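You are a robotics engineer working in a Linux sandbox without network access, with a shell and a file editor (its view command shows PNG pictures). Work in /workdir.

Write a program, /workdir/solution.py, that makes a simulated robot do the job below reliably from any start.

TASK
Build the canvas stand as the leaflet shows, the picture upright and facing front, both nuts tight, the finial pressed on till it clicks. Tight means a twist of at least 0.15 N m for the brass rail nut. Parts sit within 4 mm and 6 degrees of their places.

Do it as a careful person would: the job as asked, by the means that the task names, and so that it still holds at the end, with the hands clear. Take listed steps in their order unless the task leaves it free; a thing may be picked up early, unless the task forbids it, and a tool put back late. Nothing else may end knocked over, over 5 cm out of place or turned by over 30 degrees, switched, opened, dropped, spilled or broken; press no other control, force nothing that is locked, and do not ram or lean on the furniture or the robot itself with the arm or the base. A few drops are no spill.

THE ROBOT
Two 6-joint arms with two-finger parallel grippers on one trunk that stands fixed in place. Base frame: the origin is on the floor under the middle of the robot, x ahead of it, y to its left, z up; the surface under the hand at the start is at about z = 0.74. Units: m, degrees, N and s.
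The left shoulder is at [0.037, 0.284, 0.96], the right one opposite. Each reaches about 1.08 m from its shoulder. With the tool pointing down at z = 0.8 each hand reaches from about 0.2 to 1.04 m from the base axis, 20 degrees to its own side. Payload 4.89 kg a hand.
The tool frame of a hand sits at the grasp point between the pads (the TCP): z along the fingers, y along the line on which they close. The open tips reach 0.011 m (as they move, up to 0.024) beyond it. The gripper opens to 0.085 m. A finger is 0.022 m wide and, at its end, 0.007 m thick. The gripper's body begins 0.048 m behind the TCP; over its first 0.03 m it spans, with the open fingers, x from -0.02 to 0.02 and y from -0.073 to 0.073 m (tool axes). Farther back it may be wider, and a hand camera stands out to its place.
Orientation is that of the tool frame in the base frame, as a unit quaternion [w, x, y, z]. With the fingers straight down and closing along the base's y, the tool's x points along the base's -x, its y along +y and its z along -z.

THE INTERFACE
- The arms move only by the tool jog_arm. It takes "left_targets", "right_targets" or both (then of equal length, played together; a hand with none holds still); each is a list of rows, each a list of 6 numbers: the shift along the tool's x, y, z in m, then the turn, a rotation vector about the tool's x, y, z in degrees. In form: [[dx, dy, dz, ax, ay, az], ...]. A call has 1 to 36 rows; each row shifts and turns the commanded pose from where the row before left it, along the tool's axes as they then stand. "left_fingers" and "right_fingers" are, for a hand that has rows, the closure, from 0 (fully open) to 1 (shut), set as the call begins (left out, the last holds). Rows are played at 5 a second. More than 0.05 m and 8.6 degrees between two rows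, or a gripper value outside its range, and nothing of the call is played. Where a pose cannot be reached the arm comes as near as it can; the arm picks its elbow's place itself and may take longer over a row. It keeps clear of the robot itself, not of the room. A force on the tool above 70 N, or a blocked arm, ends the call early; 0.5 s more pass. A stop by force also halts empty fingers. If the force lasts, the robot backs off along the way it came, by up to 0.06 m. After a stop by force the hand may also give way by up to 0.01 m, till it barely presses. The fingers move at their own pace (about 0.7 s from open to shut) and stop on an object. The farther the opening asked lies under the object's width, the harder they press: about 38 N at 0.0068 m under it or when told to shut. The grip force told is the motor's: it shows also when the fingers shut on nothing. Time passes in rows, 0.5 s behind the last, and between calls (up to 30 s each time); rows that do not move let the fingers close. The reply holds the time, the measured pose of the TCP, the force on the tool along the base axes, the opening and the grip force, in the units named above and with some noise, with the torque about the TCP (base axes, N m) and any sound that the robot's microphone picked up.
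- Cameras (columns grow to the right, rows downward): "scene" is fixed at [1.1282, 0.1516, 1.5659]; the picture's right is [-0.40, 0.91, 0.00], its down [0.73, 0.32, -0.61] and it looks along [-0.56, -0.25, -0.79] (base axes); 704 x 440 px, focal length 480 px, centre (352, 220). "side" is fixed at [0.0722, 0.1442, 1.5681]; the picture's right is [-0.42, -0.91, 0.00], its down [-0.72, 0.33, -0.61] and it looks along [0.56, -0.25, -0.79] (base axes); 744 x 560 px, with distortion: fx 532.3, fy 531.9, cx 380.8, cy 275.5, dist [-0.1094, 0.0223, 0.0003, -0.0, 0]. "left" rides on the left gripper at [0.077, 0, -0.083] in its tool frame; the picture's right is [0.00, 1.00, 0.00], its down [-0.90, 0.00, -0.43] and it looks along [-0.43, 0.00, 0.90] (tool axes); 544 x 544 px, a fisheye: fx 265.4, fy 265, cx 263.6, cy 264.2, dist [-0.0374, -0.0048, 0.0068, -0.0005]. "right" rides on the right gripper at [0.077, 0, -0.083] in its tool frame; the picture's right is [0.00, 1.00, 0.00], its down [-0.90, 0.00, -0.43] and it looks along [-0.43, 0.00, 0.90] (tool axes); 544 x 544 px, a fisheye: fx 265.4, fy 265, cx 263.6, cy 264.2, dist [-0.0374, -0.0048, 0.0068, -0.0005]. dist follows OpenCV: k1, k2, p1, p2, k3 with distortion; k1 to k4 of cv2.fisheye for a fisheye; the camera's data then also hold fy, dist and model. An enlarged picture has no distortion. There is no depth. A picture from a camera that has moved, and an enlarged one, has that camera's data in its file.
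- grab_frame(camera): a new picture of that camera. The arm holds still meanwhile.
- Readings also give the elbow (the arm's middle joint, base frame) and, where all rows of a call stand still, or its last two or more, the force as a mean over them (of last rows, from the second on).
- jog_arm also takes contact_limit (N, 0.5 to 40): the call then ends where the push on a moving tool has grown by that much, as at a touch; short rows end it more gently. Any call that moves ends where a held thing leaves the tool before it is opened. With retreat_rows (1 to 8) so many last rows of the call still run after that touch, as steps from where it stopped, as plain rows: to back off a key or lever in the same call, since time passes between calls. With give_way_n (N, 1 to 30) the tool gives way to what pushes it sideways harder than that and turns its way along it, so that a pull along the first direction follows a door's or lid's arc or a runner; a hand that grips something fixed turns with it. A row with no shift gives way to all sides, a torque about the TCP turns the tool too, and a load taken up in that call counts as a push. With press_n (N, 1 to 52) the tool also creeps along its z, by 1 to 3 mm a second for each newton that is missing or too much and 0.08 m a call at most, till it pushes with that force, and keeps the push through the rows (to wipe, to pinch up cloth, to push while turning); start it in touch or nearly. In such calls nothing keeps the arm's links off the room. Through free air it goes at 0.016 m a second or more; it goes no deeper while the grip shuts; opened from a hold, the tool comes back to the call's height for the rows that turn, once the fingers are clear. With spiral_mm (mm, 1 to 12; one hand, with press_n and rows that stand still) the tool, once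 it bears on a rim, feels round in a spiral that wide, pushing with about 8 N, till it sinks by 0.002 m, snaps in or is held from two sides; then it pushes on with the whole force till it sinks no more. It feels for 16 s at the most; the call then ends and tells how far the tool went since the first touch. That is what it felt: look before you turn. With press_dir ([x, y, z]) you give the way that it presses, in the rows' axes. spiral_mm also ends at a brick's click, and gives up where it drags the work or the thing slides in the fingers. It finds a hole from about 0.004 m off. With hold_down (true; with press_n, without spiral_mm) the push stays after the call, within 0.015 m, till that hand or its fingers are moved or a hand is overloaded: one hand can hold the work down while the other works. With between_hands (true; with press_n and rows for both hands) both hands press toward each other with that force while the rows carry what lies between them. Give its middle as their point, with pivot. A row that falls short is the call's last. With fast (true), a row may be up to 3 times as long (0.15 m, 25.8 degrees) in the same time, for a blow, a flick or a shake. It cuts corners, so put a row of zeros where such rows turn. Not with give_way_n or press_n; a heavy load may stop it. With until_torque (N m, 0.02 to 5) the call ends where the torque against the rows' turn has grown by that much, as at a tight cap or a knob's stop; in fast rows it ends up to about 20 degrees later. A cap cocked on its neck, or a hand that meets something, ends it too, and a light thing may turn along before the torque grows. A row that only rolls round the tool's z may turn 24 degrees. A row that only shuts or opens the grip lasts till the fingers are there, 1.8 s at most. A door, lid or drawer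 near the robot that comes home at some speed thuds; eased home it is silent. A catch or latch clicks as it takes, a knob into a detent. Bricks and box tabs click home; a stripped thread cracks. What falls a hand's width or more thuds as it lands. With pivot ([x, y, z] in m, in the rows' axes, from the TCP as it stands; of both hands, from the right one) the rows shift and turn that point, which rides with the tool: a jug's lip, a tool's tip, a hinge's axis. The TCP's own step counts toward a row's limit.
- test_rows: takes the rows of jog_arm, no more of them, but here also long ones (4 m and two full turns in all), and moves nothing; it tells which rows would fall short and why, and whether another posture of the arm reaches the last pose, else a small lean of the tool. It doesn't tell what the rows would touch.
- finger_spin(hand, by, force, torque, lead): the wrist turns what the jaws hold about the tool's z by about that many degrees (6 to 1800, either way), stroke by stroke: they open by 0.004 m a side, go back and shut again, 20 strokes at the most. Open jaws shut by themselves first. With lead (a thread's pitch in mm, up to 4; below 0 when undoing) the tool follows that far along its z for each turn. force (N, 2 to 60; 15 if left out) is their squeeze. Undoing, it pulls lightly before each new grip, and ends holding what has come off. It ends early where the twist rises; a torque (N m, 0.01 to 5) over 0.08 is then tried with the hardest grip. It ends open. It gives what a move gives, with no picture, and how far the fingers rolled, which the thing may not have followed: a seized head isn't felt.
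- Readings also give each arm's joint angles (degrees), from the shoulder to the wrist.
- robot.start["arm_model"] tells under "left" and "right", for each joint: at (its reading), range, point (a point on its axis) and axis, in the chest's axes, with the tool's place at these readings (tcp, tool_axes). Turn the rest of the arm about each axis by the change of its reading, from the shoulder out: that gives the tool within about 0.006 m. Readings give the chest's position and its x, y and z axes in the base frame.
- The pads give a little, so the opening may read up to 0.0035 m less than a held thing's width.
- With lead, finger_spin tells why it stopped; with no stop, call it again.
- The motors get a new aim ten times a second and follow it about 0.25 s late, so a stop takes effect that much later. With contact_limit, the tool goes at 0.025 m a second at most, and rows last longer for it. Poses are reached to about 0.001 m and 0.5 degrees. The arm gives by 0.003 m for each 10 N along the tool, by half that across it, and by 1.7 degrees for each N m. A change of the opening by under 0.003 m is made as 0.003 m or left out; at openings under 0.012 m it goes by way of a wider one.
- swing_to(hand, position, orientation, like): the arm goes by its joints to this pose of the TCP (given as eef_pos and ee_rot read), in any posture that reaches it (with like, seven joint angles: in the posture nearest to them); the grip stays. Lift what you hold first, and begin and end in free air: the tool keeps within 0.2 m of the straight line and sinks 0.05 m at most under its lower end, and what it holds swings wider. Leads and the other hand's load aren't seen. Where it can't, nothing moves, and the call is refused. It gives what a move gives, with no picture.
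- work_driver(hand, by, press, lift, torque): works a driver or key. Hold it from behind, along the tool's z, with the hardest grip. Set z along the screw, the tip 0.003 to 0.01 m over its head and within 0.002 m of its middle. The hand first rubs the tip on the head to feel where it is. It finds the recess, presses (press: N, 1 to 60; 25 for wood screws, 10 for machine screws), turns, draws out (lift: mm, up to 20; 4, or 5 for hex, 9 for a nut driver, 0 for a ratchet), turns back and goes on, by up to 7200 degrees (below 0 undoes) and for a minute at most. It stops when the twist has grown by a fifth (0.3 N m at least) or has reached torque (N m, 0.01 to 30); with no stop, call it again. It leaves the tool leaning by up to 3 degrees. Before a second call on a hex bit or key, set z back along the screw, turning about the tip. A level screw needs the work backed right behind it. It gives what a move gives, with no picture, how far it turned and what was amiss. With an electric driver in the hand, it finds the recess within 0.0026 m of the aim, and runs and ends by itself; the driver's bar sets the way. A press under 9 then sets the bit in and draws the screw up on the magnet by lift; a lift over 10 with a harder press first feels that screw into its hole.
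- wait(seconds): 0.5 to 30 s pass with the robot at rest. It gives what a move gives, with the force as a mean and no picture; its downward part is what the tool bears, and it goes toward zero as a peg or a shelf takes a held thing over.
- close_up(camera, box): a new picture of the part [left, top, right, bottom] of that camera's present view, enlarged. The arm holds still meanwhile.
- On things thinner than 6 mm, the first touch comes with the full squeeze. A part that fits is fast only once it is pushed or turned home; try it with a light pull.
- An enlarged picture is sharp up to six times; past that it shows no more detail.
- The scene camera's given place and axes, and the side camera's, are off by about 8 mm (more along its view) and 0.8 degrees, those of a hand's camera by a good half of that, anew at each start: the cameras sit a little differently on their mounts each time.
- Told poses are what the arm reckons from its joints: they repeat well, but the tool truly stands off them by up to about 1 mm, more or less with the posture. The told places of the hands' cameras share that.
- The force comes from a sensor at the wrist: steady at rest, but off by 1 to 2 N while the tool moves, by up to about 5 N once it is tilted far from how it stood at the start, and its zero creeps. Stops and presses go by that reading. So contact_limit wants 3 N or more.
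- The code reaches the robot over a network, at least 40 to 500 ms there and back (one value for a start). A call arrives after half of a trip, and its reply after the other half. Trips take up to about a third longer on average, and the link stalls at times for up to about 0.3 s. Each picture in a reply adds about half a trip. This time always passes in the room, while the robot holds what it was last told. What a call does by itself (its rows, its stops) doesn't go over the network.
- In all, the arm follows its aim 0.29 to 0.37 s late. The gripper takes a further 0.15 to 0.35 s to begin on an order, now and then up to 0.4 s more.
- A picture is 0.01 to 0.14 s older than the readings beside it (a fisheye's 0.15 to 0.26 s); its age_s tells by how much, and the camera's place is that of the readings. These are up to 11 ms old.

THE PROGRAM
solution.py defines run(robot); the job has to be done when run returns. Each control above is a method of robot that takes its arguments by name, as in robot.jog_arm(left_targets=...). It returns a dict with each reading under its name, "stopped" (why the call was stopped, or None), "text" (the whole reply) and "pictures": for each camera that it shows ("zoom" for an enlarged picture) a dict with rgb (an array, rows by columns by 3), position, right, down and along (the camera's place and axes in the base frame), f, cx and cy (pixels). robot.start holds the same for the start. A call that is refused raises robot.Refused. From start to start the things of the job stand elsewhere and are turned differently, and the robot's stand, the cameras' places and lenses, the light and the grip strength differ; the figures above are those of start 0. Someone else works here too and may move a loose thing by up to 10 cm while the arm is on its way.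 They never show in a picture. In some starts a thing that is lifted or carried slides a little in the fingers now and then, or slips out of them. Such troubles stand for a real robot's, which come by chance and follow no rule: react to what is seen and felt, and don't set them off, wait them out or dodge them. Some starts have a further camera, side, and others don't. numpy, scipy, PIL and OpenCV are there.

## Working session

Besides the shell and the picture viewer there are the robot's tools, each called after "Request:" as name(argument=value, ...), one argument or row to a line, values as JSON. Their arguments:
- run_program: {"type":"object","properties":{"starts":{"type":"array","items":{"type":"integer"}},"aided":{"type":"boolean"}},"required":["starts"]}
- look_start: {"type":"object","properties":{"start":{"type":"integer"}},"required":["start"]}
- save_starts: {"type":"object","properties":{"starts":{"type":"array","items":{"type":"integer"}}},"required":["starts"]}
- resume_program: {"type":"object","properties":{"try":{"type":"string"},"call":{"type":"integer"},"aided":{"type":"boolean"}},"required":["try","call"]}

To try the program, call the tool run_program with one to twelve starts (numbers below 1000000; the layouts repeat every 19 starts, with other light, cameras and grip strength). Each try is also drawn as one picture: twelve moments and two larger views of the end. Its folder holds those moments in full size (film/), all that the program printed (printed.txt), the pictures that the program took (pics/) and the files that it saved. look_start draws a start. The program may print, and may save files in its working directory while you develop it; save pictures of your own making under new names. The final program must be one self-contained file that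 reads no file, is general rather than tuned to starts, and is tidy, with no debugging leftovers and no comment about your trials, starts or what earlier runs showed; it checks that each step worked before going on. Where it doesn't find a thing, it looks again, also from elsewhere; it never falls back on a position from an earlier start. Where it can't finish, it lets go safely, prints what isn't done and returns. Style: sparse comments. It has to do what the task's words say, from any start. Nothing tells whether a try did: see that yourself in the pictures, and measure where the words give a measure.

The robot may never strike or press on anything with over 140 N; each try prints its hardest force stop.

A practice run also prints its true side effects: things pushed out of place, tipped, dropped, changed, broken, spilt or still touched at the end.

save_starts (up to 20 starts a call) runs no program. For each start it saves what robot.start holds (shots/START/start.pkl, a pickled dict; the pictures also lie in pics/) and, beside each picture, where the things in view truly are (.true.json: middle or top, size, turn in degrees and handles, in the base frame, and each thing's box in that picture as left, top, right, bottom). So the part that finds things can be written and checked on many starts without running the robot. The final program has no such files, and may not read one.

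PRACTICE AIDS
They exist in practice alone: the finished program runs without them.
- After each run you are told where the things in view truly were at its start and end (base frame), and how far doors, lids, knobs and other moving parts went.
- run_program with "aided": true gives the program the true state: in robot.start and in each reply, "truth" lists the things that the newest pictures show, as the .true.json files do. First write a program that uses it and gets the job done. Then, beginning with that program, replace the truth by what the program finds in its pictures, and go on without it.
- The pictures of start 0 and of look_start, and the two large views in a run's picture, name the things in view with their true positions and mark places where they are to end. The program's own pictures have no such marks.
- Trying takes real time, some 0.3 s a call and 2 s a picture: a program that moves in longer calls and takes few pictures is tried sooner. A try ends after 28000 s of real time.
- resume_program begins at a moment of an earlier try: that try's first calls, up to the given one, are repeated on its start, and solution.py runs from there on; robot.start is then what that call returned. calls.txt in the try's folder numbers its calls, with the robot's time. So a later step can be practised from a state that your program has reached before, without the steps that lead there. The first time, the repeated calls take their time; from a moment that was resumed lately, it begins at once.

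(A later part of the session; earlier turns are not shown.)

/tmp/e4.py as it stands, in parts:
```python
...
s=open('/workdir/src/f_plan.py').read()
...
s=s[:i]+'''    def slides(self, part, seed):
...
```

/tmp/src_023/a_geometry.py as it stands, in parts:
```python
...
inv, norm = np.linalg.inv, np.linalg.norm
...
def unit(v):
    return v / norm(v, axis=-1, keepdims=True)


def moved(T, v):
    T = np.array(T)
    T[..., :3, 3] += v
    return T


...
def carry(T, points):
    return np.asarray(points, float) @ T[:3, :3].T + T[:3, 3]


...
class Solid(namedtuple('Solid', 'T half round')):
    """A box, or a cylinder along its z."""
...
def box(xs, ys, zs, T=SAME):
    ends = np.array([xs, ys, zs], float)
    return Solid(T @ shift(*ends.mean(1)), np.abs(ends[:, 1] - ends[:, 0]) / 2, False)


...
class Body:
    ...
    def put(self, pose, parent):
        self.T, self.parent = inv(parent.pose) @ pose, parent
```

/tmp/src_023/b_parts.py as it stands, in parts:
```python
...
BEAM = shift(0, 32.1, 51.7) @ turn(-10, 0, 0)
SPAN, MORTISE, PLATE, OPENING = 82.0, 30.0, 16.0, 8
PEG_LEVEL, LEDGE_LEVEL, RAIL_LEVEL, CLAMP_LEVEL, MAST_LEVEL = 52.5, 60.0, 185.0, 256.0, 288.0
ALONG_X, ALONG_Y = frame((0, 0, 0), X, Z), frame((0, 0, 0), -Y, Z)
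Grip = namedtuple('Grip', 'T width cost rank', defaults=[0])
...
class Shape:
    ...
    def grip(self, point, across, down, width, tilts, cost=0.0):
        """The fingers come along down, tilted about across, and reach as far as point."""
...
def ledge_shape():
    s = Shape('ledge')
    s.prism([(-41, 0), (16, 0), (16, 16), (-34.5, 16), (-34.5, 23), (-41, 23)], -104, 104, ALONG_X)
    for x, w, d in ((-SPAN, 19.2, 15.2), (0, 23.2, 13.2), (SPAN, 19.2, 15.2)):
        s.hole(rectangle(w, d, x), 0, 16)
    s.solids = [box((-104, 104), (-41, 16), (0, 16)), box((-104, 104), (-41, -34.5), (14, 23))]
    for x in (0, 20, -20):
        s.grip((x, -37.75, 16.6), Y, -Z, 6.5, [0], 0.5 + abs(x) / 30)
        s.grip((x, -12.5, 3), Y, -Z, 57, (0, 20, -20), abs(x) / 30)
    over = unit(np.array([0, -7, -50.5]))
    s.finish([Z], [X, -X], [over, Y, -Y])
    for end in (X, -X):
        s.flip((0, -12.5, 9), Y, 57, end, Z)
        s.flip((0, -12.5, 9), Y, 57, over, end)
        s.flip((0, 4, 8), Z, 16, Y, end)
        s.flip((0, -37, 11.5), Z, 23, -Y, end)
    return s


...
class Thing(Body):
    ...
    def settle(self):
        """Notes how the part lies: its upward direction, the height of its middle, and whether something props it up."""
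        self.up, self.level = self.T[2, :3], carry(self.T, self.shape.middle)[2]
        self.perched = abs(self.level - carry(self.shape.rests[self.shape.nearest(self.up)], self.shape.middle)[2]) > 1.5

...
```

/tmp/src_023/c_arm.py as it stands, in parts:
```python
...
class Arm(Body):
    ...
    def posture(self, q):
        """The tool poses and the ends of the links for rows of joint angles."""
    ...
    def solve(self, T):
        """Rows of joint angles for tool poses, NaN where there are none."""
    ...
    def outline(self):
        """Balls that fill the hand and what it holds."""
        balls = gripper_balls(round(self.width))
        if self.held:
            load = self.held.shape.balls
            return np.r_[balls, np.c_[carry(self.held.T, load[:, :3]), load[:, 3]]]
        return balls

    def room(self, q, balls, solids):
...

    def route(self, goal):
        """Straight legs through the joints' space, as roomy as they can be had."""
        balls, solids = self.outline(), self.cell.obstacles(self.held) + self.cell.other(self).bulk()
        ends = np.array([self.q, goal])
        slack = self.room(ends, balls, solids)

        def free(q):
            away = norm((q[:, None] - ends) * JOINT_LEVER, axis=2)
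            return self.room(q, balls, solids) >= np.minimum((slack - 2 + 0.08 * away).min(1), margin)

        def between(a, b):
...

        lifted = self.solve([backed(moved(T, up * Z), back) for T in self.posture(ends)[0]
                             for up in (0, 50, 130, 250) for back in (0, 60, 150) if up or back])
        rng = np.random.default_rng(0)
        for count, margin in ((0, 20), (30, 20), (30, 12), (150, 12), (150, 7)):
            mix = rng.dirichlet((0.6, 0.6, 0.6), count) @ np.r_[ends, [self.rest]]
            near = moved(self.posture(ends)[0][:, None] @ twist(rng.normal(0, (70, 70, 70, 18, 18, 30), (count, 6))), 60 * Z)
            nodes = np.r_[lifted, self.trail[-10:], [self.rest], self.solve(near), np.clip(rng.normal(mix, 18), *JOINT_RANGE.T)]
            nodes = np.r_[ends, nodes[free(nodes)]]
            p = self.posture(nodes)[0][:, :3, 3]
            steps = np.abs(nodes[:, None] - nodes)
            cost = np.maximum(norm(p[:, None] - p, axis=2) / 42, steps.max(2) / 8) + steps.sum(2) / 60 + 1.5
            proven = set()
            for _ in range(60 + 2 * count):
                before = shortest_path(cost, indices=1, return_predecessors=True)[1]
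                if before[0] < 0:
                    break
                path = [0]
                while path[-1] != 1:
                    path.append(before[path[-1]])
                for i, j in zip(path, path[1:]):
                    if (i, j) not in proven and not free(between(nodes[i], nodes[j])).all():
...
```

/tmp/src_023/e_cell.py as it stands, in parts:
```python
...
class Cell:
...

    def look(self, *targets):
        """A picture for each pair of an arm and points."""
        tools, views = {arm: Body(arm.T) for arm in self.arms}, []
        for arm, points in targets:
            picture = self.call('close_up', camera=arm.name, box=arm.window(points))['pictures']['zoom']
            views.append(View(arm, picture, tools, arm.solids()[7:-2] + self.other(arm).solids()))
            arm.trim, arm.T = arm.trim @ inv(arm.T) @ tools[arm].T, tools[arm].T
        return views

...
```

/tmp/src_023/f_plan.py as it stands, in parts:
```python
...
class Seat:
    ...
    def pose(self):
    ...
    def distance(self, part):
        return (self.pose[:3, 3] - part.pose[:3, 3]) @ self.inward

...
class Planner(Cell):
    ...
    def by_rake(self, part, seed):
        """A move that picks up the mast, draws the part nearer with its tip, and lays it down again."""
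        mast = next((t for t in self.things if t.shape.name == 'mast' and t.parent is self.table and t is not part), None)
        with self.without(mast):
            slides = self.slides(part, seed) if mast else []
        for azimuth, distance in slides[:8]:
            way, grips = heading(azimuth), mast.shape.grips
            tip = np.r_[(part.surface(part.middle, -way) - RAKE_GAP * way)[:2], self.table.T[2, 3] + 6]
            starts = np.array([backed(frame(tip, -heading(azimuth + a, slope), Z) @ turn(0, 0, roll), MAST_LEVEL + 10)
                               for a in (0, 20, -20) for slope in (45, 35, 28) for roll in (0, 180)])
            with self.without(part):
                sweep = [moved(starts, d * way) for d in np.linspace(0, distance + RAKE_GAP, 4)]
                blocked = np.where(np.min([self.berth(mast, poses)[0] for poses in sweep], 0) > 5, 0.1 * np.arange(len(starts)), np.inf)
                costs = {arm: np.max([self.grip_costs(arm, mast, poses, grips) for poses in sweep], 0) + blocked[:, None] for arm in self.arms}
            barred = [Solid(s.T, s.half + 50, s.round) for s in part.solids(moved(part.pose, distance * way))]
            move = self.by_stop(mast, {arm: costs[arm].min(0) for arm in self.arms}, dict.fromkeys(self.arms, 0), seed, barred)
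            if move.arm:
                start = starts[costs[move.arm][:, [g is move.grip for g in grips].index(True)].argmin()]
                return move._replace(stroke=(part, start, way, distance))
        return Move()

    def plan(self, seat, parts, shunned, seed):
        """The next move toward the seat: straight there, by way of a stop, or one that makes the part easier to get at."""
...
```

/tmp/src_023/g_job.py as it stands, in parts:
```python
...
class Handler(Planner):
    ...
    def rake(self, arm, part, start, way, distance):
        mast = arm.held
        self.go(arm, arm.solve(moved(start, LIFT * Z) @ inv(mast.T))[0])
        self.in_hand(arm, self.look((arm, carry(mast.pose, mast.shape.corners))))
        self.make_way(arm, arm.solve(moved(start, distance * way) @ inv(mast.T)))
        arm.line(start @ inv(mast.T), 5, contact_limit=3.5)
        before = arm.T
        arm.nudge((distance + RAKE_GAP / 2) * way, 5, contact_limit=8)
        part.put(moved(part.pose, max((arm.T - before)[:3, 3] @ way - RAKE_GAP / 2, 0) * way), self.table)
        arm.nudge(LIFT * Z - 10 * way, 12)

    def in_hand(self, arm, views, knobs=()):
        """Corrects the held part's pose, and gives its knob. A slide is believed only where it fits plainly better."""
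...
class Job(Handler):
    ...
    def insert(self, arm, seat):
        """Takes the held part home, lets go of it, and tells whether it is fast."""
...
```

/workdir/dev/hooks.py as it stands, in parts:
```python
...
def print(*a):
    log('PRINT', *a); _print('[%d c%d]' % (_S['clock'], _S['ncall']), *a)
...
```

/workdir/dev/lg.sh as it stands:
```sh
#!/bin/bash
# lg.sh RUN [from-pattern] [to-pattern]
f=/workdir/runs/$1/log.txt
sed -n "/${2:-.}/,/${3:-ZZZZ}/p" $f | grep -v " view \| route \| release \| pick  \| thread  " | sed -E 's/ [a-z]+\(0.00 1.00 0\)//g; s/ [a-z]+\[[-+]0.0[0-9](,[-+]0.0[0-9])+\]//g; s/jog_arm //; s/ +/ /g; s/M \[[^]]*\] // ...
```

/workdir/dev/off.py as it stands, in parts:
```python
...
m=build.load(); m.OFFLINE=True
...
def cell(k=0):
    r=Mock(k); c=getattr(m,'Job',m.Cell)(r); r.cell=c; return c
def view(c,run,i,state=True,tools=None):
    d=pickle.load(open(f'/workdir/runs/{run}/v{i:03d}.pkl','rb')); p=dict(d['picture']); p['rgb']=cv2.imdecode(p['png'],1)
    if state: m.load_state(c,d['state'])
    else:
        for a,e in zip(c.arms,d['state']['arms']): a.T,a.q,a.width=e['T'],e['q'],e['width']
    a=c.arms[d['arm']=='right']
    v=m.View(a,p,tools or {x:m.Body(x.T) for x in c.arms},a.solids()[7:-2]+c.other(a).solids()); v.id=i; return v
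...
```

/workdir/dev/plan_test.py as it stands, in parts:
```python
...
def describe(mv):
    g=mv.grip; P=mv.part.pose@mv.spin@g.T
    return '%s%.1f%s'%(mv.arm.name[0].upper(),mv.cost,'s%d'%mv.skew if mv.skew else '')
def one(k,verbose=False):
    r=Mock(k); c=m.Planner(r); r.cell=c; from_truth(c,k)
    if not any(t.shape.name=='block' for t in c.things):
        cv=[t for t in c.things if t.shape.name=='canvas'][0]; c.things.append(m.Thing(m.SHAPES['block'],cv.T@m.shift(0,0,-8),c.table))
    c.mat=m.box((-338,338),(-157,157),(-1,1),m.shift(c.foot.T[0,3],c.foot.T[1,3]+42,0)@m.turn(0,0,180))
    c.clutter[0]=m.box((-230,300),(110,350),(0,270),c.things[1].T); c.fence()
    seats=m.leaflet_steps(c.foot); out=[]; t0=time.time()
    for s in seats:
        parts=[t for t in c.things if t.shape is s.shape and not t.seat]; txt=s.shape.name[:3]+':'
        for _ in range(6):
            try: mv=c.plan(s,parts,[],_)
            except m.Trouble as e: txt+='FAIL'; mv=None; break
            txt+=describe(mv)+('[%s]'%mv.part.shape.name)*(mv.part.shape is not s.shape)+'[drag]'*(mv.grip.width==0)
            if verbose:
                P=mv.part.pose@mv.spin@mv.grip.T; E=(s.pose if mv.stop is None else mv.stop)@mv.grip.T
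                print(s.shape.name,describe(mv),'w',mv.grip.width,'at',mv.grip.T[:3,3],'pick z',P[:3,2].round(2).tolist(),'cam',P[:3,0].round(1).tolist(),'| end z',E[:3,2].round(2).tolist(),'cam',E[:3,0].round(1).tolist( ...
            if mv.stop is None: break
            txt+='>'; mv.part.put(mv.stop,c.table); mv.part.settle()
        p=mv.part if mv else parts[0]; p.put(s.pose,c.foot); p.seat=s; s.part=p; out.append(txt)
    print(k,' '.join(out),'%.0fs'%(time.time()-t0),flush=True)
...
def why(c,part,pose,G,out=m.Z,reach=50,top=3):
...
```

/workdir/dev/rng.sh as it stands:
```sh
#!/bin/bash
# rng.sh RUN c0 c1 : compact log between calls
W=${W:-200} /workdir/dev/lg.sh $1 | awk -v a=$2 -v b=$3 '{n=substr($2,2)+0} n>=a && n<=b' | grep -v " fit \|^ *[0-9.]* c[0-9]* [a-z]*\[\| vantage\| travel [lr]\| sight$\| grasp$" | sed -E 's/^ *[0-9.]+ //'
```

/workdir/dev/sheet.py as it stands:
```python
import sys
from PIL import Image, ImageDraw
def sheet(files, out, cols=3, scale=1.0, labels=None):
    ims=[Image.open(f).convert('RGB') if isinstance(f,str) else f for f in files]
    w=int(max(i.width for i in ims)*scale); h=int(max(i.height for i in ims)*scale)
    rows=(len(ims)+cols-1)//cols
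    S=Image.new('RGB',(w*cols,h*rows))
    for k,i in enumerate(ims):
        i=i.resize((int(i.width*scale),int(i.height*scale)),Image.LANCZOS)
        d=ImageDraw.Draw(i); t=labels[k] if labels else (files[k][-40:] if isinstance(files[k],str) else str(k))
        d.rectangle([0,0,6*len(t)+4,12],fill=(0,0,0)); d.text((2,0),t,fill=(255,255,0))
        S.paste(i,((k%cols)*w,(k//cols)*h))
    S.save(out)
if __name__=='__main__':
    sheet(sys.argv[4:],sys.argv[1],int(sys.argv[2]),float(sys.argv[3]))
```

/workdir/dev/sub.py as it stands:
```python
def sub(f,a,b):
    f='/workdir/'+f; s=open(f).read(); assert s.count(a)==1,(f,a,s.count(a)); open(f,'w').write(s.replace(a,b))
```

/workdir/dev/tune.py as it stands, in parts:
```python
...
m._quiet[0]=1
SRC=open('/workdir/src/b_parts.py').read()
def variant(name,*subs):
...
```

```bash
cd /workdir; python3 - <<'E' | tail
import sys; sys.path.insert(0,'dev')
from sheet import sheet; from PIL import Image
ims=[Image.open('runs/023_start%d/film.png'%s).crop((0,600,640,1000)) for s in (116,122,125,105)]
sheet(ims,'/tmp/o.png',2,1.2,None)
E
W=200 dev/rng.sh 023_start116 220 262 | grep locate; W=200 dev/rng.sh 023_start125 290 360 | grep "locate\|plan\|!!" | cut -c1-200 | head -30
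```

```text
c226 locate ledge [82, 83] (0.42 0.32 73) [ 347.6 -223.3 881.6] [-0.84, 0.33, 0.44] [ 0.4 -0.6 -0.7]
c226 locate clamp [82, 83] (0.48 0.31 133) [ 457. -200.5 949.9] [-0.33, -0.71, -0.62] [-0.6 0.2 -0.8]
c228 locate clamp [82, 83, 84] (0.34 0.26 177) [ 457.1 -199.7 952.4] [-0.38, -0.66, -0.65] [-0.6 0.4 -0.7]
c236 locate ledge [85, 86, 87, 88] (0.40 0.36 170) [287.7 -1.7 748.6] [-0.5, -0.87, 0.0] [ 0. -0.1 -1. ]
c236 locate clamp [85, 86, 87, 88] (0.53 0.26 106) [ 445.7 -184.9 968.9] [0.6, -0.4, -0.69] [-0.7 -0.5 -0.5]
c238 locate clamp [85, 86, 87, 88, 89] (0.28 0.18 89) [ 442.3 -188.4 986.4] [-0.11, -0.97, 0.2] [ 0.2 0.8 -0.6]
c244 locate ledge [90, 91, 92] (0.51 0.51 227) [295.2 -4.4 749. ] [-0.42, -0.91, -0.0] [ 0. -0.1 -1. ]
c246 locate ledge [90, 91, 92, 93] (0.38 0.40 271) [294.8 -4.3 749.2] [-0.43, -0.9, -0.0] [ 0. -0.1 -1. ]
c246 locate clamp [90, 91, 92] (0.53 0.26 168) [328.7 66.9 752.5] [0.5, 0.87, -0.0] [-0. -0. 1.]
c248 locate clamp [90, 91, 92, 94] (0.48 0.36 241) [328.9 66.9 752.3] [0.44, 0.9, -0.0] [-0. -0. 1.]
c256 locate ledge [95, 96, 97, 98] (0.57 0.41 63) [ 308.9 -185. 916.4] [-0.91, -0.01, 0.42] [ 0.4 0.7 -0.6]
c258 locate ledge [95, 96, 97, 98, 99] (0.27 0.16 102) [ 306.7 -209.8 931.9] [-0.31, -0.84, 0.45] [0.4 0.7 0.6]
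c258 locate clamp [95, 96, 97, 98] (0.49 0.30 177) [329.5 65.6 752.6] [0.44, 0.9, -0.0] [-0. -0. 1.]
c260 locate clamp [95, 96, 97, 98, 100] (0.42 0.19 245) [329. 65.7 752. ] [0.47, 0.88, -0.0] [-0. -0. 1.]
c291 !! travel Slipped the part left the fingers
c291 !! approach Slipped the part left the fingers
c298 locate nut [108, 109] (0.77 0.54 78) [ 662.2 -135.8 848.5] [-0.22, 0.13, 0.97] [1. 0.2 0.1]
c300 locate nut [108, 109, 110] (0.84 0.77 138) [ 662.4 -135.6 849.8] [-0.23, 0.15, 0.96] [1. 0.3 0.1]
c300 plan nut right cost 2.8 w 26 at [ 0. 0. 28.] z [-0. 0. -1.] cam [ 1. -0.3 -0. ] skew 0 stop False
c329 !! plan Trouble no grip gets the nut to its place
c331 plan nut left cost 0.0 w 0 at [37.6 1.6 17.8] z [-0. -0.8 -0.6] cam [ 0. 0.6 -0.8] skew 0 stop (array([ 532.4, -135.6, 849.8]), array([1. , 0.3, 0.1]), None)
c342 plan nut left cost 3.7 w 26 at [ 6.1 -3.5 28.4] z [-0.1 -0.9 -0.5] cam [ 0.8 0.2 -0.5] skew 0 stop (array([ 447.9, -106.5, 747. ]), array([0., 0., 1.]), None)
c346 !! sight Missing the nut is not where it was
c346 !! grasp Missing the nut is not where it was
c351 locate nut [125, 126] (0.49 0.43 38) [ 441.1 -255.6 752. ] [-0.0, 0.0, 1.0] [ 1. -0. -0.]
c354 locate nut [125, 126, 127] (0.52 0.04 37) [ 443.8 -267.7 752.2] [0.0, -0.0, 1.0] [ 1. -0. -0.]
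```

View /tmp/o.png

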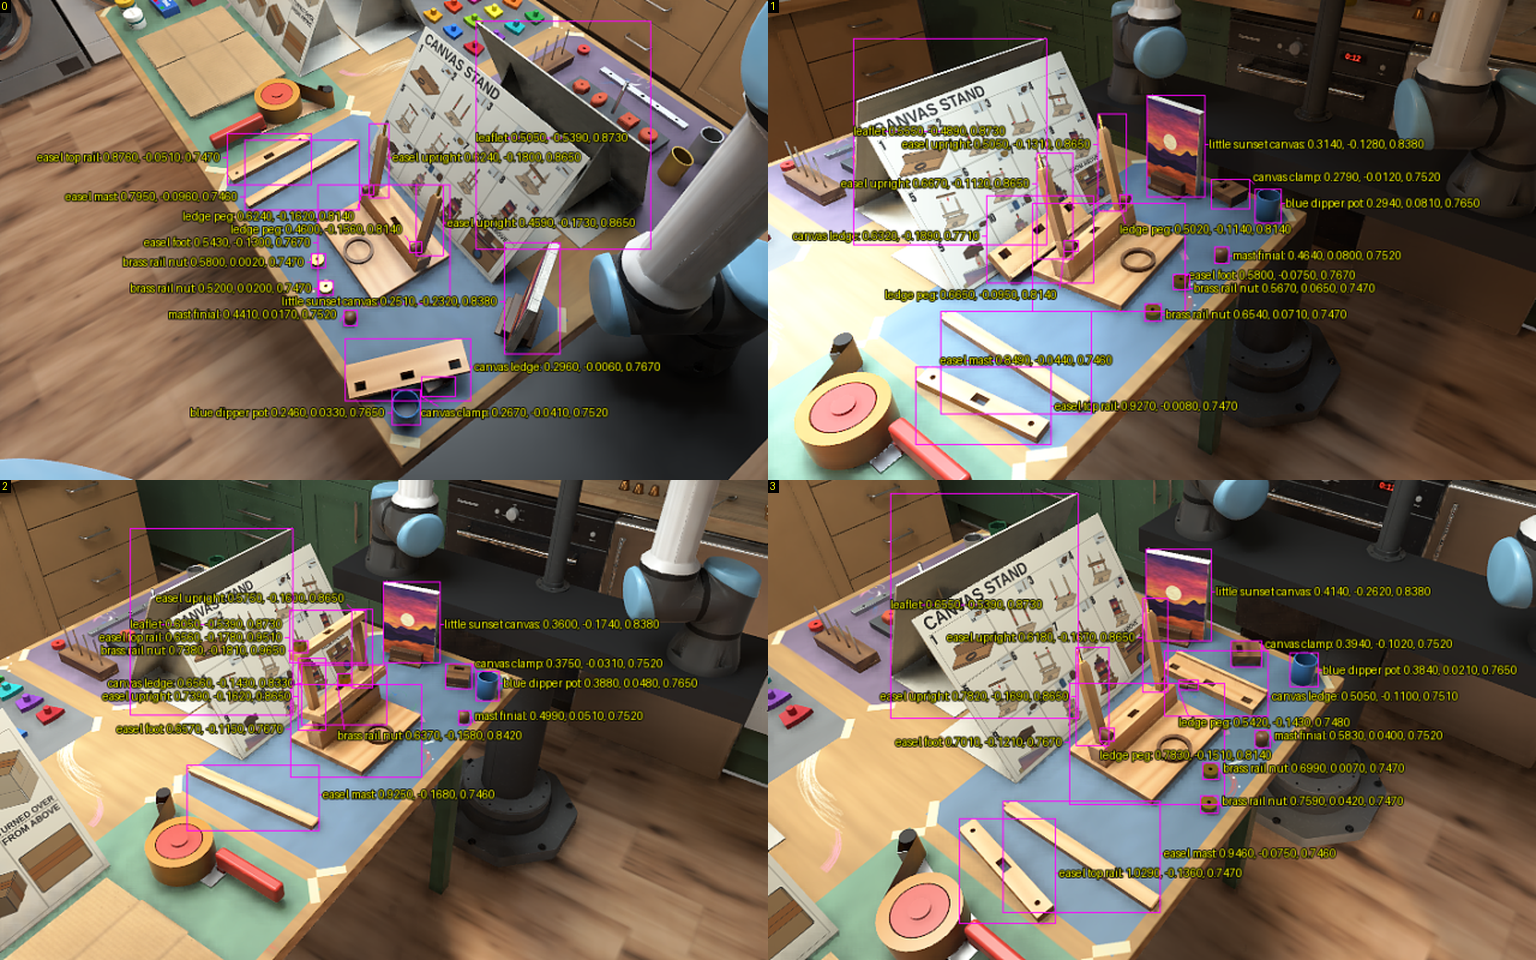

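```bash
cd /workdir; W=210 dev/rng.sh 023_start125 329 348; cat dev/sub.py dev/fuzz.py
```

```text
c329 refit 160 views [119] nut(0.81 0.36 50) by [ 0.7 1. -0.2 0.2 0.9 -0. ]
c329 find_on_seat nut True seat->part [-0.07 0.28 1.12 0.31 0.65 0. ] holds True
c329 == MARK 7 call 329
c329 !! plan Trouble no grip gets the nut to its place
c329 PRINT Setback: no grip gets the nut to its place
c329 unload
c330 r 5 d [ 49.8 28.7 -59.3] -> [ 716.3 -150.7 1121.7] F [ 0.3 -0.1 0.4] w 34.5/0 
c331 refit 162 views [120] foot(0.69 0.69 125) by [ 0.4 0.6 0.4 -0. 0. 0. ]
c331 find_stand
c331 recover
c331 plan nut left cost 0.0 w 0 at [37.6 1.6 17.8] z [-0. -0.8 -0.6] cam [ 0. 0.6 -0.8] skew 0 stop (array([ 532.4, -135.6, 849.8]), array([1. , 0.3, 0.1]), None)
c332 l 1 d [0 0 0] {'left_fingers': 1.0} -> [768.1 -64.2 986.1] F [-1.6 3. -1.3] w 0.0/28 
c333 l 27 d [61.8 28.5 43.9] -> [661.3 -70.2 932.7] F [-0.2 1.4 -0.8] w 0.0/28 
c334 refit 163 views [121] nut(0.81 0.80 44) by [ 0.6 -1.5 0.2 0. -0. 0.1]
c335 l 10 d [-0.8 0.5 43.5] {'lim': 8} -> [ 662.1 -103.4 904.8] F [-0.7 2.2 -0.7] w 0.0/29 
c336 refit 164 views [122] nut(0.85 0.83 44) by [-0.1 -0.2 0. -0. 0. 0.2]
c337 l 5 d [-6.7 0.7 23.3] {'lim': 8} -> [ 662.6 -126.1 895.2] F [-0.8 1.9 -0.8] w 0.0/28 
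c338 l 8 d [10.8 0. 9. ] {'lim': 4} -> [ 662.7 -126.2 886.6] F [-0.4 1.9 0.4] w 0.0/25 row 8 TOUCH
c339 l 33 d [ 0. -130. 0.] {'press_n': 10, 'press_dir': [0.7686314882661746, 0.00015536552583578274, 0.6396918094733423]} -> [ 534.4 -127.4 860.2] F [-0.3 2. -0.6] w 0.0/28 
c340 l 6 d [ -7.7 0. -56.4] -> [533.6 -88.4 902.3] F [-0.5 1.4 -1.2] w 0.0/28 
c341 l 1 d [0 0 0] {'left_fingers': 0.53} -> [533.7 -88.4 902.4] F [-0.5 1.5 -1.2] w 40.0/0 
c342 refit 165 views [123] nut(0.65 0.59 41) by [-6.4 1.7 -0.5 -0. 0. 10. ]
c342 drag
c342 plan nut left cost 3.7 w 26 at [ 6.1 -3.5 28.4] z [-0.1 -0.9 -0.5] cam [ 0.8 0.2 -0.5] skew 0 stop (array([ 447.9, -106.5, 747. ]), array([0., 0., 1.]), None)
c343 l 1 d [0 0 0] {'left_fingers': 0.59} -> [533.8 -88. 902.2] F [-0.7 1.5 -1.3] w 33.9/0 
c344 l 11 d [ 27.1 -3.3 -18.3] -> [543.4 -57.9 891.2] F [-1.2 2.3 -1.3] w 33.9/0 
c345 l 3 d [-0.3 -0.5 -0.1] -> [543.2 -57.9 891.3] F [-1.5 2.3 -1. ] w 33.9/0 
c346 refit 166 views [124] nut(0.48 0.35 26) by [0. 0. 0. 0. 0. 0.]
c346 refit 167 views [124] nut(0.48 0.35 26) by [0. 0. 0. 0. 0. 0.]
c346 !! sight Missing the nut is not where it was
c346 !! grasp Missing the nut is not where it was
c346 PRINT Setback: the nut is not where it was
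c346 unload
c347 l 27 d [ 413.8 369.9 -629.8] -> [ 528.5 585.1 1244.2] F [-0.1 0.1 -1.2] w 33.9/0 
c348 r 10 d [234.1 93. 95.6] -> [ 500.9 -37.3 1013.5] F [ 0.2 -0.8 0.2] w 34.5/0 
def sub(f,a,b):
    f='/workdir/'+f; s=open(f).read(); assert s.count(a)==1,(f,a,s.count(a)); open(f,'w').write(s.replace(a,b))
"""control-flow fuzz with stubbed vision"""
import sys; sys.path.insert(0,'/workdir/dev')
from off import *
import random, traceback, faulthandler; faulthandler.dump_traceback_later(int(os.environ.get("DUMP",9999)),exit=True)
k,seed,p=int(sys.argv[1]),int(sys.argv[2]),float(sys.argv[3]); rnd=random.Random(seed)
LF=open('/tmp/fuzz%d.log'%seed,'w'); m.log=lambda *a:print(*a,file=LF,flush=True)
class R(Mock):
    class Refused(Exception): pass
    def jog_arm(s,**kw):
        c=s.cell; s.r['stopped']=None; s.r['text']=''
        for a in c.arms:
            if a.name+'_targets' not in kw: continue
            rows=kw[a.name+'_targets']
            if 'contact_limit' in kw:
                if a.held and getattr(c,'cur',None):
                    seat=c.cur; T=a.T; n=0
                    for r in rows:
                        T2=T@m.twist(np.array(r)*np.repeat([1000,1],3)); P=(T2@a.held.T)[:3,3]
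                        near=m.norm(P-seat.pose[:3,3])<20
                        if near and (seat.pose[:3,3]-P)@seat.inward<-0.5 or (m.carry(T2@a.held.T,a.held.shape.corners)[:,2].min()<739): 
                            s.r['stopped']='touch'
                            if seat.shape.name=='finial' and near and rnd.random()>3*p: s.r['text']='heard: snap'
                            break
                        T=T2; n+=1
                    rows=rows[:n] or [[0]*6]
                if rnd.random()<p: rows=rows[:max(1,len(rows)//2)]; s.r['stopped']='touch'
            kw[a.name+'_targets']=rows
        Mock.jog_arm(s,**kw)
        for a in c.arms:
            if a.name+'_fingers' in kw:
                w=85.5*(1-kw[a.name+'_fingers']); closing=w<a.width-3
                grip=closing and sys._getframe().f_back and any(f.name=='grasp' for f in traceback.extract_stack()) and abs(a.width-w-15)<1.5 and rnd.random()>p
                s.r[a.name+'_gripper_width']=(w+7*grip)/1000; s.r[a.name+'_grasp_force']=30.*grip
            elif a.held and rnd.random()<p/5: s.r[a.name+'_gripper_width']=0.0
        return s.r
    def wait(s,**k): return s.r
    def finger_spin(s,hand,**k):
        s.r['stopped']='the twist at the wrist rose to the torque asked for' if rnd.random()<.35 else None; return s.r
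r=R(k); c=m.Job(r); r.cell=c; from_truth(c,k)
if not any(t.shape.name=='block' for t in c.things):
    cv=[t for t in c.things if t.shape.name=='canvas'][0]; c.things.append(m.Thing(m.SHAPES['block'],cv.T@m.shift(0,0,-8),c.table))
c.mat=m.box((-338,338),(-157,157),(-1,1),m.shift(c.foot.T[0,3],c.foot.T[1,3]+42,0)@m.turn(0,0,180))
c.clutter[0]=m.box((-230,300),(110,350),(0,270),c.things[1].T); c.fence(); c.slack=np.array([.5,.5,.5,.06,.06,.06])
home={id(t):(t.shape,t.T.copy()) for t in c.things}
class V:
    id=0
    def __init__(s,arm,tools): s.arm,s.tools,s.told=arm,tools,arm.T; s.camera=arm.lens.pose
    def visible(s,t,a): return [0]*rnd.choice([0,30,60])
    def prepare(s,k): pass
    def project(s,p): return np.array(p)
    def inside(s,p): return np.array([rnd.random()>.2])
def look(self,*targets):
    tools={a:m.Body(a.T) for a in self.arms}
    for a,pts in targets: a.window(pts)
    return [V(a,tools) for a,_ in targets]
m.Cell.look=look
def sc(): return m.Score(np.float64(.3),np.float64(.1),np.int64(10)) if rnd.random()<p else m.Score(np.float64(.8),np.float64(.8),np.int64(90))
def fit(views,things,knobs,around,*a):
    for kn in knobs: kn.value()
    return {t:sc() for t in things}
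def refit(views,knobs,around,starts=()):
    kn=knobs[0]; s=sc()
    if m.sure(s) and kn.body.parent is c.foot and rnd.random()>p: kn.body.T=kn.start
    return s
m.fit,m.refit=fit,refit; m.spot=lambda views,knob,span=3:knob.body.T; m.picture=lambda v,cv:(rnd.random()<.6,rnd.random()<.5 or True)
def locate(self,shape,views,area,known,tumbled=False,pitch=4):
    if shape.name=='foot': return m.Thing(shape,self.foot.T,self.table),sc()
    for sh,T in home.values():
        if sh is shape and not any(t.shape is shape and m.norm(t.middle-m.carry(self.table.T@T,shape.middle))<10 for t in known): return m.Thing(shape,T,self.table),sc()
    return None,m.Score(0,0,0)
m.Cell.locate=locate
c.survey=lambda:None
_st=m._step
def step(self,seat): self.cur=seat; t=time.time(); _st(self,seat); print('  done',seat.shape.name,'%.0fs'%(time.time()-t),flush=True)
m.Job.step=step
m.Job=lambda robot:c
m._print=lambda *a:print('  ',*a,flush=True)
m._run(r)
```

```bash
cd /workdir; python3 - <<'E' | tail
import sys; sys.path.insert(0,'dev')
from sub import sub
# low carrying
sub('src/c_arm.py','''    def route(self, goal):
        """Straight legs through the joints' space, as roomy as they can be had."""
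''','''    def load_at(self, q):
        """Where the middle of the held part is for rows of joint angles."""
        return self.posture(q)[0][:, :3] @ np.r_[carry(self.held.T, self.held.shape.middle), 1]

    def low_postures(self, ends, rng, count=150):
        """Postures between the ends that have the held part just over the table."""
        places, turns = (np.interp(rng.uniform(-0.4, 1.4, (count, 1)), (0, 1), (0, 1)) for _ in range(2))
        first, last = self.load_at(ends)
        middles = rng.normal(first + places * (last - first), 60)
        middles[:, 2] = self.cell.table.T[2, 3] + rng.uniform(50, 150 + self.held.shape.radius, count)
        q = ends[0] + turns * (ends[1] - ends[0])
        return self.solve(moved(self.posture(q)[0], middles - self.load_at(q)))

    def route(self, goal):
        """Straight legs through the joints' space, as roomy as they can be had. A part is carried low over the mat."""
''')
sub('src/c_arm.py','''            nodes = np.r_[ends, nodes[free(nodes)]]
''','''            nodes = np.r_[nodes, self.low_postures(ends, rng)] if self.held else nodes
            nodes = np.r_[ends, nodes[free(nodes)]]
''')
sub('src/c_arm.py','''            proven = set()
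''','''            if self.held:
                passed = [nodes[:, None] + t * (nodes - nodes[:, None]) for t in (0.15, 0.5, 0.85)]
                cost *= sum(self.cell.hazard(self.load_at(q.reshape(-1, 6))).reshape(cost.shape) for q in passed)
            proven = set()
''')
sub('src/e_cell.py','''    def look(self, *targets):
''','''    def hazard(self, points):
        """How bad a fall from each point would be: worse from high up, over the stand, and near the mat's edge."""
        points = carry(inv(self.table.T), points)
        outside = Solid(self.mat.T, self.mat.half + [-30, -30, 2000], False).distance(points).clip(0)
        over = box((-130, 130), (-70, 200), (0, 2000), self.foot.T).distance(points) < 0
        return (0.3 + points[:, 2].clip(0) / 100) * (1 + over + outside / 25)

    def look(self, *targets):
''')
# rake with the jaws closing in the stroke's plane
sub('src/f_plan.py','for slope in (45, 35, 28) for roll in (0, 180)])','for slope in (45, 35, 28) for roll in (90, 270)])')
sub('src/f_plan.py','self.table.T[2, 3] + 6]','self.table.T[2, 3] + 5]')
sub('src/g_job.py','''        self.in_hand(arm, self.look((arm, carry(mast.pose, mast.shape.corners))))
''','')
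# corner grips
sub('src/b_parts.py','''    over = unit(np.array([0, -7, -50.5]))
''','''    for x in (0, 50, -50, 88, -88):
        s.grip((x, -12.5, 3), Y, -Z, 57, (0, 20, -20, 40, -40, 55, -55), CORNERED)
    over = unit(np.array([0, -7, -50.5]))
''')
sub('src/b_parts.py','''SPAN, MORTISE, PLATE, OPENING = 82.0, 30.0, 16.0, 8
''','''SPAN, MORTISE, PLATE, OPENING = 82.0, 30.0, 16.0, 8
CORNERED = 9  # the cost of a grip that is only for getting a part out of a corner
''')
E
cat > /tmp/t22.py <<'E'
import sys; sys.path.insert(0,'/workdir/dev')
from plan_test import *
import glob
c=cell(122%19); run='023_start122'
n=len(glob.glob('/workdir/runs/%s/v*.pkl'%run))-1
v=view(c,run,n)
L=[t for t in c.things if t.shape.name=='ledge'][0]
print(L.middle,L.pose[:3,:3].round(2),c.foot.pose[:3,3],c.things[1].pose[:3,3])
why(c,L,L.pose,L.shape.grips,top=6)
t0=time.time()
try: mv=c.plan(c.seats[4],[L],[],0); print(describe(mv),mv.grip.T[:3,3],mv.stop)
except m.Trouble as e: print(e)
print(time.time()-t0)
E
python3 /tmp/t22.py | tail -40; python3 dev/plan_test.py 10 v | tail -20
```

```text
[ 631.2 -189.6  771.9] [[-1.   0.1  0. ]
 [-0.  -0.8  0.6]
 [ 0.   0.6  0.8]] [579.5 -76.2 739.4] [ 597.8 -292.7  739.8]
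   left 72 in reach
      -11.0 stop 3 foot w 57 [-50. -12.  25.] z [-0.4, -0.6, -0.7]
      -18.3 stop 2 upright w 57 [-50. -12.  25.] z [-0.4, -0.6, -0.7]
      -19.6 stop 3 foot w 57 [-50. -12.  25.] z [0.3, -0.6, -0.7]
      -19.6 stop 3 foot w 57 [-50. -12.  25.] z [0.3, -0.6, -0.7]
      -20.2 stop 3 foot w 57 [-20. -12.  25.] z [-0.4, -0.6, -0.7]
      -20.2 stop 3 foot w 57 [-20. -12.  25.] z [-0.4, -0.6, -0.7]
   right 86 in reach
      -11.0 stop 3 foot w 57 [-50. -12.  25.] z [-0.4, -0.6, -0.7]
      -18.3 stop 2 upright w 57 [-50. -12.  25.] z [-0.4, -0.6, -0.7]
      -20.2 stop 3 foot w 57 [-20. -12.  25.] z [-0.4, -0.6, -0.7]
      -20.2 stop 3 foot w 57 [-20. -12.  25.] z [-0.4, -0.6, -0.7]
      -20.6 stop 4 foot w 57 [ -4. -12.  25.] z [-0.6, -0.5, -0.6]
      -21.3 stop 4 foot w 57 [ -7. -12.  24.] z [-0.6, -0.5, -0.6]
no grip gets the ledge to its place
1.750884771347046
upright R4.1 w 18 at [  0.  -19.4  90. ] pick z [0.0, -0.0, -1.0] cam [-0.0, 1.0, -0.0] | end z [0.0, -0.0, -1.0] cam [-0.2, -1.0, 0.0] [ 849.8 -105.7  766.4] [ 13.  62.  50. 112.  90. -65.]
upright L0.4 w 18 at [  0.  -21.6 112.7] pick z [-0.11, -0.49, -0.87] cam [-0.2, -0.8, 0.5] | end z [0.0, -0.77, -0.64] cam [-0.0, 0.6, -0.8] [ 782.  -145.2  876.9] [ 18.  59.  59. 138.  43. -63.]
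upright L5.9 w 18 at [  0.  -20.  100.5] pick z [0.0, -0.71, -0.71] cam [-0.0, 0.7, -0.7] | end z [0.02, -0.71, -0.71] cam [-0.0, 0.7, -0.7] [852.9 -26.5 767. ] [ 10.  67.  54. 133.  46. -73.]
upright L2.7 w 18 at [  0.  -19.4 110. ] pick z [-0.0, -0.0, -1.0] cam [-0.0, 1.0, 0.0] | end z [0.0, -0.98, -0.17] cam [-0.0, 0.2, -1.0] [ 618.  -146.9  873.9] [ 19.  62.  86. 209.  21. -27.]
peg L5.3 w 15 at [-10.1  17.5  24.3] pick z [-0.27, -0.77, -0.57] cam [-0.2, -0.5, 0.8] | end z [-0.28, -0.5, -0.82] cam [0.4, 0.7, -0.6] [855.9  34.1 767.2] [   9.   76.   25.   87.   58. -115.]
peg L1.8 w 15 at [-14.3  14.3  -1.8] pick z [0.13, 0.23, -0.97] cam [-0.5, -0.8, -0.3] | end z [0.68, -0.14, -0.72] cam [0.2, 1.0, -0.0] [ 767.7 -132.1  832.6] [ 33.  58.  71. 171. 105. -73.]
peg L6.5 w 15 at [ 10.1 -17.5  24.3] pick z [-0.1, -0.81, -0.57] cam [-0.1, -0.6, 0.8] | end z [-0.28, -0.5, -0.82] cam [0.4, 0.7, -0.6] [855.9  34.1 767.2] [   9.   76.   25.   87.   58. -115.]
peg L1.6 w 15 at [-17.6  10.1  -1.8] pick z [0.13, 0.23, -0.97] cam [0.5, 0.8, 0.3] | end z [0.84, -0.17, -0.52] cam [-0.2, -1.0, -0.0] [ 600.4 -131.4  828.5] [ 44.  54.  96. 204. 117. 105.]
ledge R0.8 w 6.5 at [  0.  -37.8  41.1] pick z [0.0, 0.0, -1.0] cam [0.0, -1.0, 0.0] | end z [-0.0, 0.17, -0.98] cam [-1.0, -0.0, -0.0] [ 700.  -127.3  868.2] [ 10.  35.  87. 124.  80.  10.]
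rail L2.7 w 22 at [  0.  -20.9  45.6] pick z [0.01, -0.71, -0.71] cam [0.0, -0.7, 0.7] | end z [-0.1, -0.7, -0.71] cam [-0.1, -0.7, 0.7] [508.   26.3 766.9] [ 11.  37. 120. 160.  45.  93.]
rail L2.7 w 22 at [  0.  -20.9  45.6] pick z [-0.1, -0.7, -0.71] cam [0.1, 0.7, -0.7] | end z [0.17, -0.69, -0.71] cam [-0.2, 0.7, -0.7] [483.1  24.3 766.9] [ 14.  40. 131. 196.  51. -54.]
rail L2.9 w 22 at [  0.  -22.5  52.4] pick z [0.12, -0.49, -0.87] cam [0.2, -0.8, 0.5] | end z [-0.1, 0.49, -0.87] cam [-0.2, 0.8, 0.5] [ 497.7 -170.6  768.5] [ 48.  63.  47.  83. 105. -27.]
rail L2.7 w 22 at [  0.  -22.5  52.4] pick z [-0.1, 0.49, -0.87] cam [-0.2, 0.8, 0.5] | end z [0.16, -0.47, -0.87] cam [0.3, -0.8, 0.5] [491.8  30.4 768.5] [ 19.  34. 127. 180.  67. 132.]
rail L2.7 w 22 at [  0.  -20.9  45.6] pick z [0.23, -0.67, -0.71] cam [-0.2, 0.7, -0.7] | end z [-0.03, -0.71, -0.71] cam [0.0, 0.7, -0.7] [482.1  12.3 766.9] [ 13.  38. 126. 174.  46. -75.]
rail L2.7 w 22 at [  0.  -20.9  45.6] pick z [-0.03, -0.71, -0.71] cam [0.0, 0.7, -0.7] | end z [0.1, -0.7, -0.71] cam [-0.1, 0.7, -0.7] [493.8  26.4 766.9] [ 12.  39. 128. 186.  48. -63.]
nut L2.9 w 26.3 at [ 0.  0. 28.] pick z [0.0, 0.0, -1.0] cam [1.0, 0.2, 0.0] | end z [0.0, 0.0, -1.0] cam [-1.0, 0.0, 0.0] [508. -46. 768.] [ 34.  38.  98. 136.  90.  32.]
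nut R0.5 w 26.3 at [ 0.  0. 28.] pick z [0.0, 0.0, -1.0] cam [-0.5, -0.8, 0.0] | end z [-0.0, 0.17, -0.98] cam [0.9, -0.5, -0.1] [ 618.  -186.3  985.7] [   6.   15.   97.  113.   80. -144.]Traceback (most recent call last):
  File "/workdir/dev/plan_test.py", line 29, in <module>
    for k in ks: one(k,'v' in sys.argv)
                 ~~~^^^^^^^^^^^^^^^^^^^
  File "/workdir/dev/plan_test.py", line 25, in one
    p=mv.part if mv else parts[0]; p.put(s.pose,c.foot); p.seat=s; s.part=p; out.append(txt)
                         ~~~~~^^^
IndexError: list index out of range
```

```bash
cd /workdir; python3 - <<'E' | tail
import sys; sys.path.insert(0,'dev')
from sub import sub
sub('src/b_parts.py','''        s.grip((x, -12.5, 3), Y, -Z, 57, (0, 20, -20, 40, -40, 55, -55), CORNERED)
''','''        s.grip((x, -12.5, 3), Y, -Z, 57, (0, 20, -20, 40, -40, 55, -55), CORNERED)
        s.grip((x, -37.75, 16.6), Y, -Z, 6.5, (0, 30, -30), CORNERED + 3)
''')
sub('dev/plan_test.py',"            txt+='>'; mv.part.put(mv.stop,c.table); mv.part.settle()","            txt+='>'; mv.part.put(mv.stop,c.table); mv.part.settle()\n            if mv.stroke: p,st,way,d=mv.stroke; p.put(m.moved(p.pose,d*way),c.table); print('stroke',way,d,'mast axis',st[:3,2].round(2),'tool',(st@mv.grip.T)[:3,2:].T.round(2)) if verbose else 0")
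E
python3 /tmp/t22.py | tail -22; python3 dev/plan_test.py 10 v | tail -14 | cut -c1-220
```

```text
[ 631.2 -189.6  771.9] [[-1.   0.1  0. ]
 [-0.  -0.8  0.6]
 [ 0.   0.6  0.8]] [579.5 -76.2 739.4] [ 597.8 -292.7  739.8]
   left 97 in reach
      1.8 stop 3 foot w 6.5 [-91. -38.  43.] z [-0.5, -0.6, -0.6]
      -0.6 stop 0 upright w 6.5 [-88. -38.  41.] z [-0.0, -0.6, -0.8]
      -7.4 stop 0 upright w 6.5 [-88. -38.  41.] z [-0.0, -0.6, -0.8]
      -9.6 stop 3 foot w 6.5 [-53. -38.  43.] z [-0.5, -0.6, -0.6]
      -11.0 stop 3 foot w 57 [-50. -12.  25.] z [-0.4, -0.6, -0.7]
      -18.3 stop 2 upright w 57 [-50. -12.  25.] z [-0.4, -0.6, -0.7]
   right 109 in reach
      -11.0 stop 3 foot w 57 [-50. -12.  25.] z [-0.4, -0.6, -0.7]
      -18.3 stop 2 upright w 57 [-50. -12.  25.] z [-0.4, -0.6, -0.7]
      -20.2 stop 3 foot w 57 [-20. -12.  25.] z [-0.4, -0.6, -0.7]
      -20.2 stop 3 foot w 57 [-20. -12.  25.] z [-0.4, -0.6, -0.7]
      -20.6 stop 4 foot w 57 [ -4. -12.  25.] z [-0.6, -0.5, -0.6]
      -21.3 stop 4 foot w 57 [ -7. -12.  24.] z [-0.6, -0.5, -0.6]
L8.9 [-90.7 -37.8  43.3] [[  0.1   1.    0.  785.1]
 [ -1.    0.1   0.  -20.4]
 [  0.    0.    1.  739.9]
 [  0.    0.    0.    1. ]]
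1.3624389171600342
ledge R0.8 w 6.5 at [  0.  -37.8  41.1] pick z [0.0, 0.0, -1.0] cam [0.0, -1.0, 0.0] | end z [-0.0, 0.17, -0.98] cam [-1.0, -0.0, -0.0] [ 700.  -127.3  868.2] [ 10.  35.  87. 124.  80.  10.]
rail L2.7 w 22 at [  0.  -20.9  45.6] pick z [0.01, -0.71, -0.71] cam [0.0, -0.7, 0.7] | end z [-0.1, -0.7, -0.71] cam [-0.1, -0.7, 0.7] [508.   26.3 766.9] [ 11.  37. 120. 160.  45.  93.]
stroke [-0.9  0.3  0. ] 170 mast axis [ 0.7 -0.2 -0.7] tool [[  0.2  -0.8  -0.5]
 [910.1 -70.5 923.5]]
rail L1.1 w 28 at [ 2.4  0.  28.2] pick z [-0.08, -0.49, -0.87] cam [-0.1, -0.9, 0.5] | end z [0.5, 0.15, -0.85] cam [0.9, -0.1, 0.5] [ 697.6 -183.9  972.1] [  42.   51.   50.  119.  116. -145.]
nut R1.8 w 26.3 at [ 0.  0. 28.] pick z [0.0, 0.0, -1.0] cam [0.4, -0.9, 0.0] | end z [-0.0, 0.17, -0.98] cam [-1.0, -0.3, -0.0] [ 782.  -186.3  985.7] [  5.  36.  66. 103.  80. -10.]
nut L3.9 w 26.3 at [ 0.  0. 28.] pick z [0.0, 0.0, -1.0] cam [0.3, 1.0, 0.0] | end z [0.0, 0.0, -1.0] cam [-0.8, 0.6, 0.0] [763.  44. 768.] [ 18.  55.  65. 120.  90. -17.]
nut R1.6 w 26.3 at [ 0.  0. 28.] pick z [0.0, 0.0, -1.0] cam [-0.9, -0.4, 0.0] | end z [-0.0, 0.17, -0.98] cam [-1.0, -0.3, -0.0] [ 618.  -186.3  985.7] [  6.  15.  97. 113.  80.  -9.]
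mast L1.4 w 22 at [  0.  -22.3 223. ] pick z [0.04, 0.26, -0.97] cam [0.1, 1.0, 0.3] | end z [0.0, -0.91, -0.42] cam [-0.0, 0.4, -0.9] [ 700.  -163.7  985.6] [ 19.  48.  76. 158.  31. -51.]
canvas R1.5 w 16 at [ 46.    0.  181.4] pick z [0.0, 0.0, -1.0] cam [-0.3, 1.0, 0.0] | end z [-0.0, 0.17, -0.98] cam [-1.0, -0.0, -0.0] [ 654.  -169.1 1019.6] [  7.  19.  87. 107.  80.   7.]
clamp R0.8 w 56 at [  0.  -13.   19.9] pick z [0.0, 0.0, -1.0] cam [-0.8, -0.6, 0.0] | end z [-0.0, 0.17, -0.98] cam [-1.0, -0.0, -0.0] [ 700.  -182.  1036.1] [  5.  24.  77. 102.  80.   6.]
pot L0.3 w 45 at [ 0.   0.  46.9] pick z [0.0, 0.0, -1.0] cam [-1.0, 0.3, 0.0] | end z [0.0, 0.0, -1.0] cam [-0.0, 1.0, 0.0] [700.  -63.9 802.9] [ 27.  53.  63. 116.  90. -63.]
finial R1.6 w 24.2 at [ 0.   0.  27.1] pick z [0.0, 0.0, -1.0] cam [0.3, 1.0, 0.0] | end z [-0.0, 0.17, -0.98] cam [-1.0, -0.0, -0.0] [ 700.  -201.6 1072.5] [ 4. 22. 74. 97. 80.  4.]
10 upr:R4.1>L0.4 upr:L5.9>L2.7 peg:L5.3>L1.8 peg:L6.5>L1.6 led:R0.8 rai:L2.7[mast]>L1.1 nut:R1.8 nut:L3.9>R1.6 mas:L1.4 can:R1.5 cla:R0.8 pot:L0.3 fin:R1.6 17s
```

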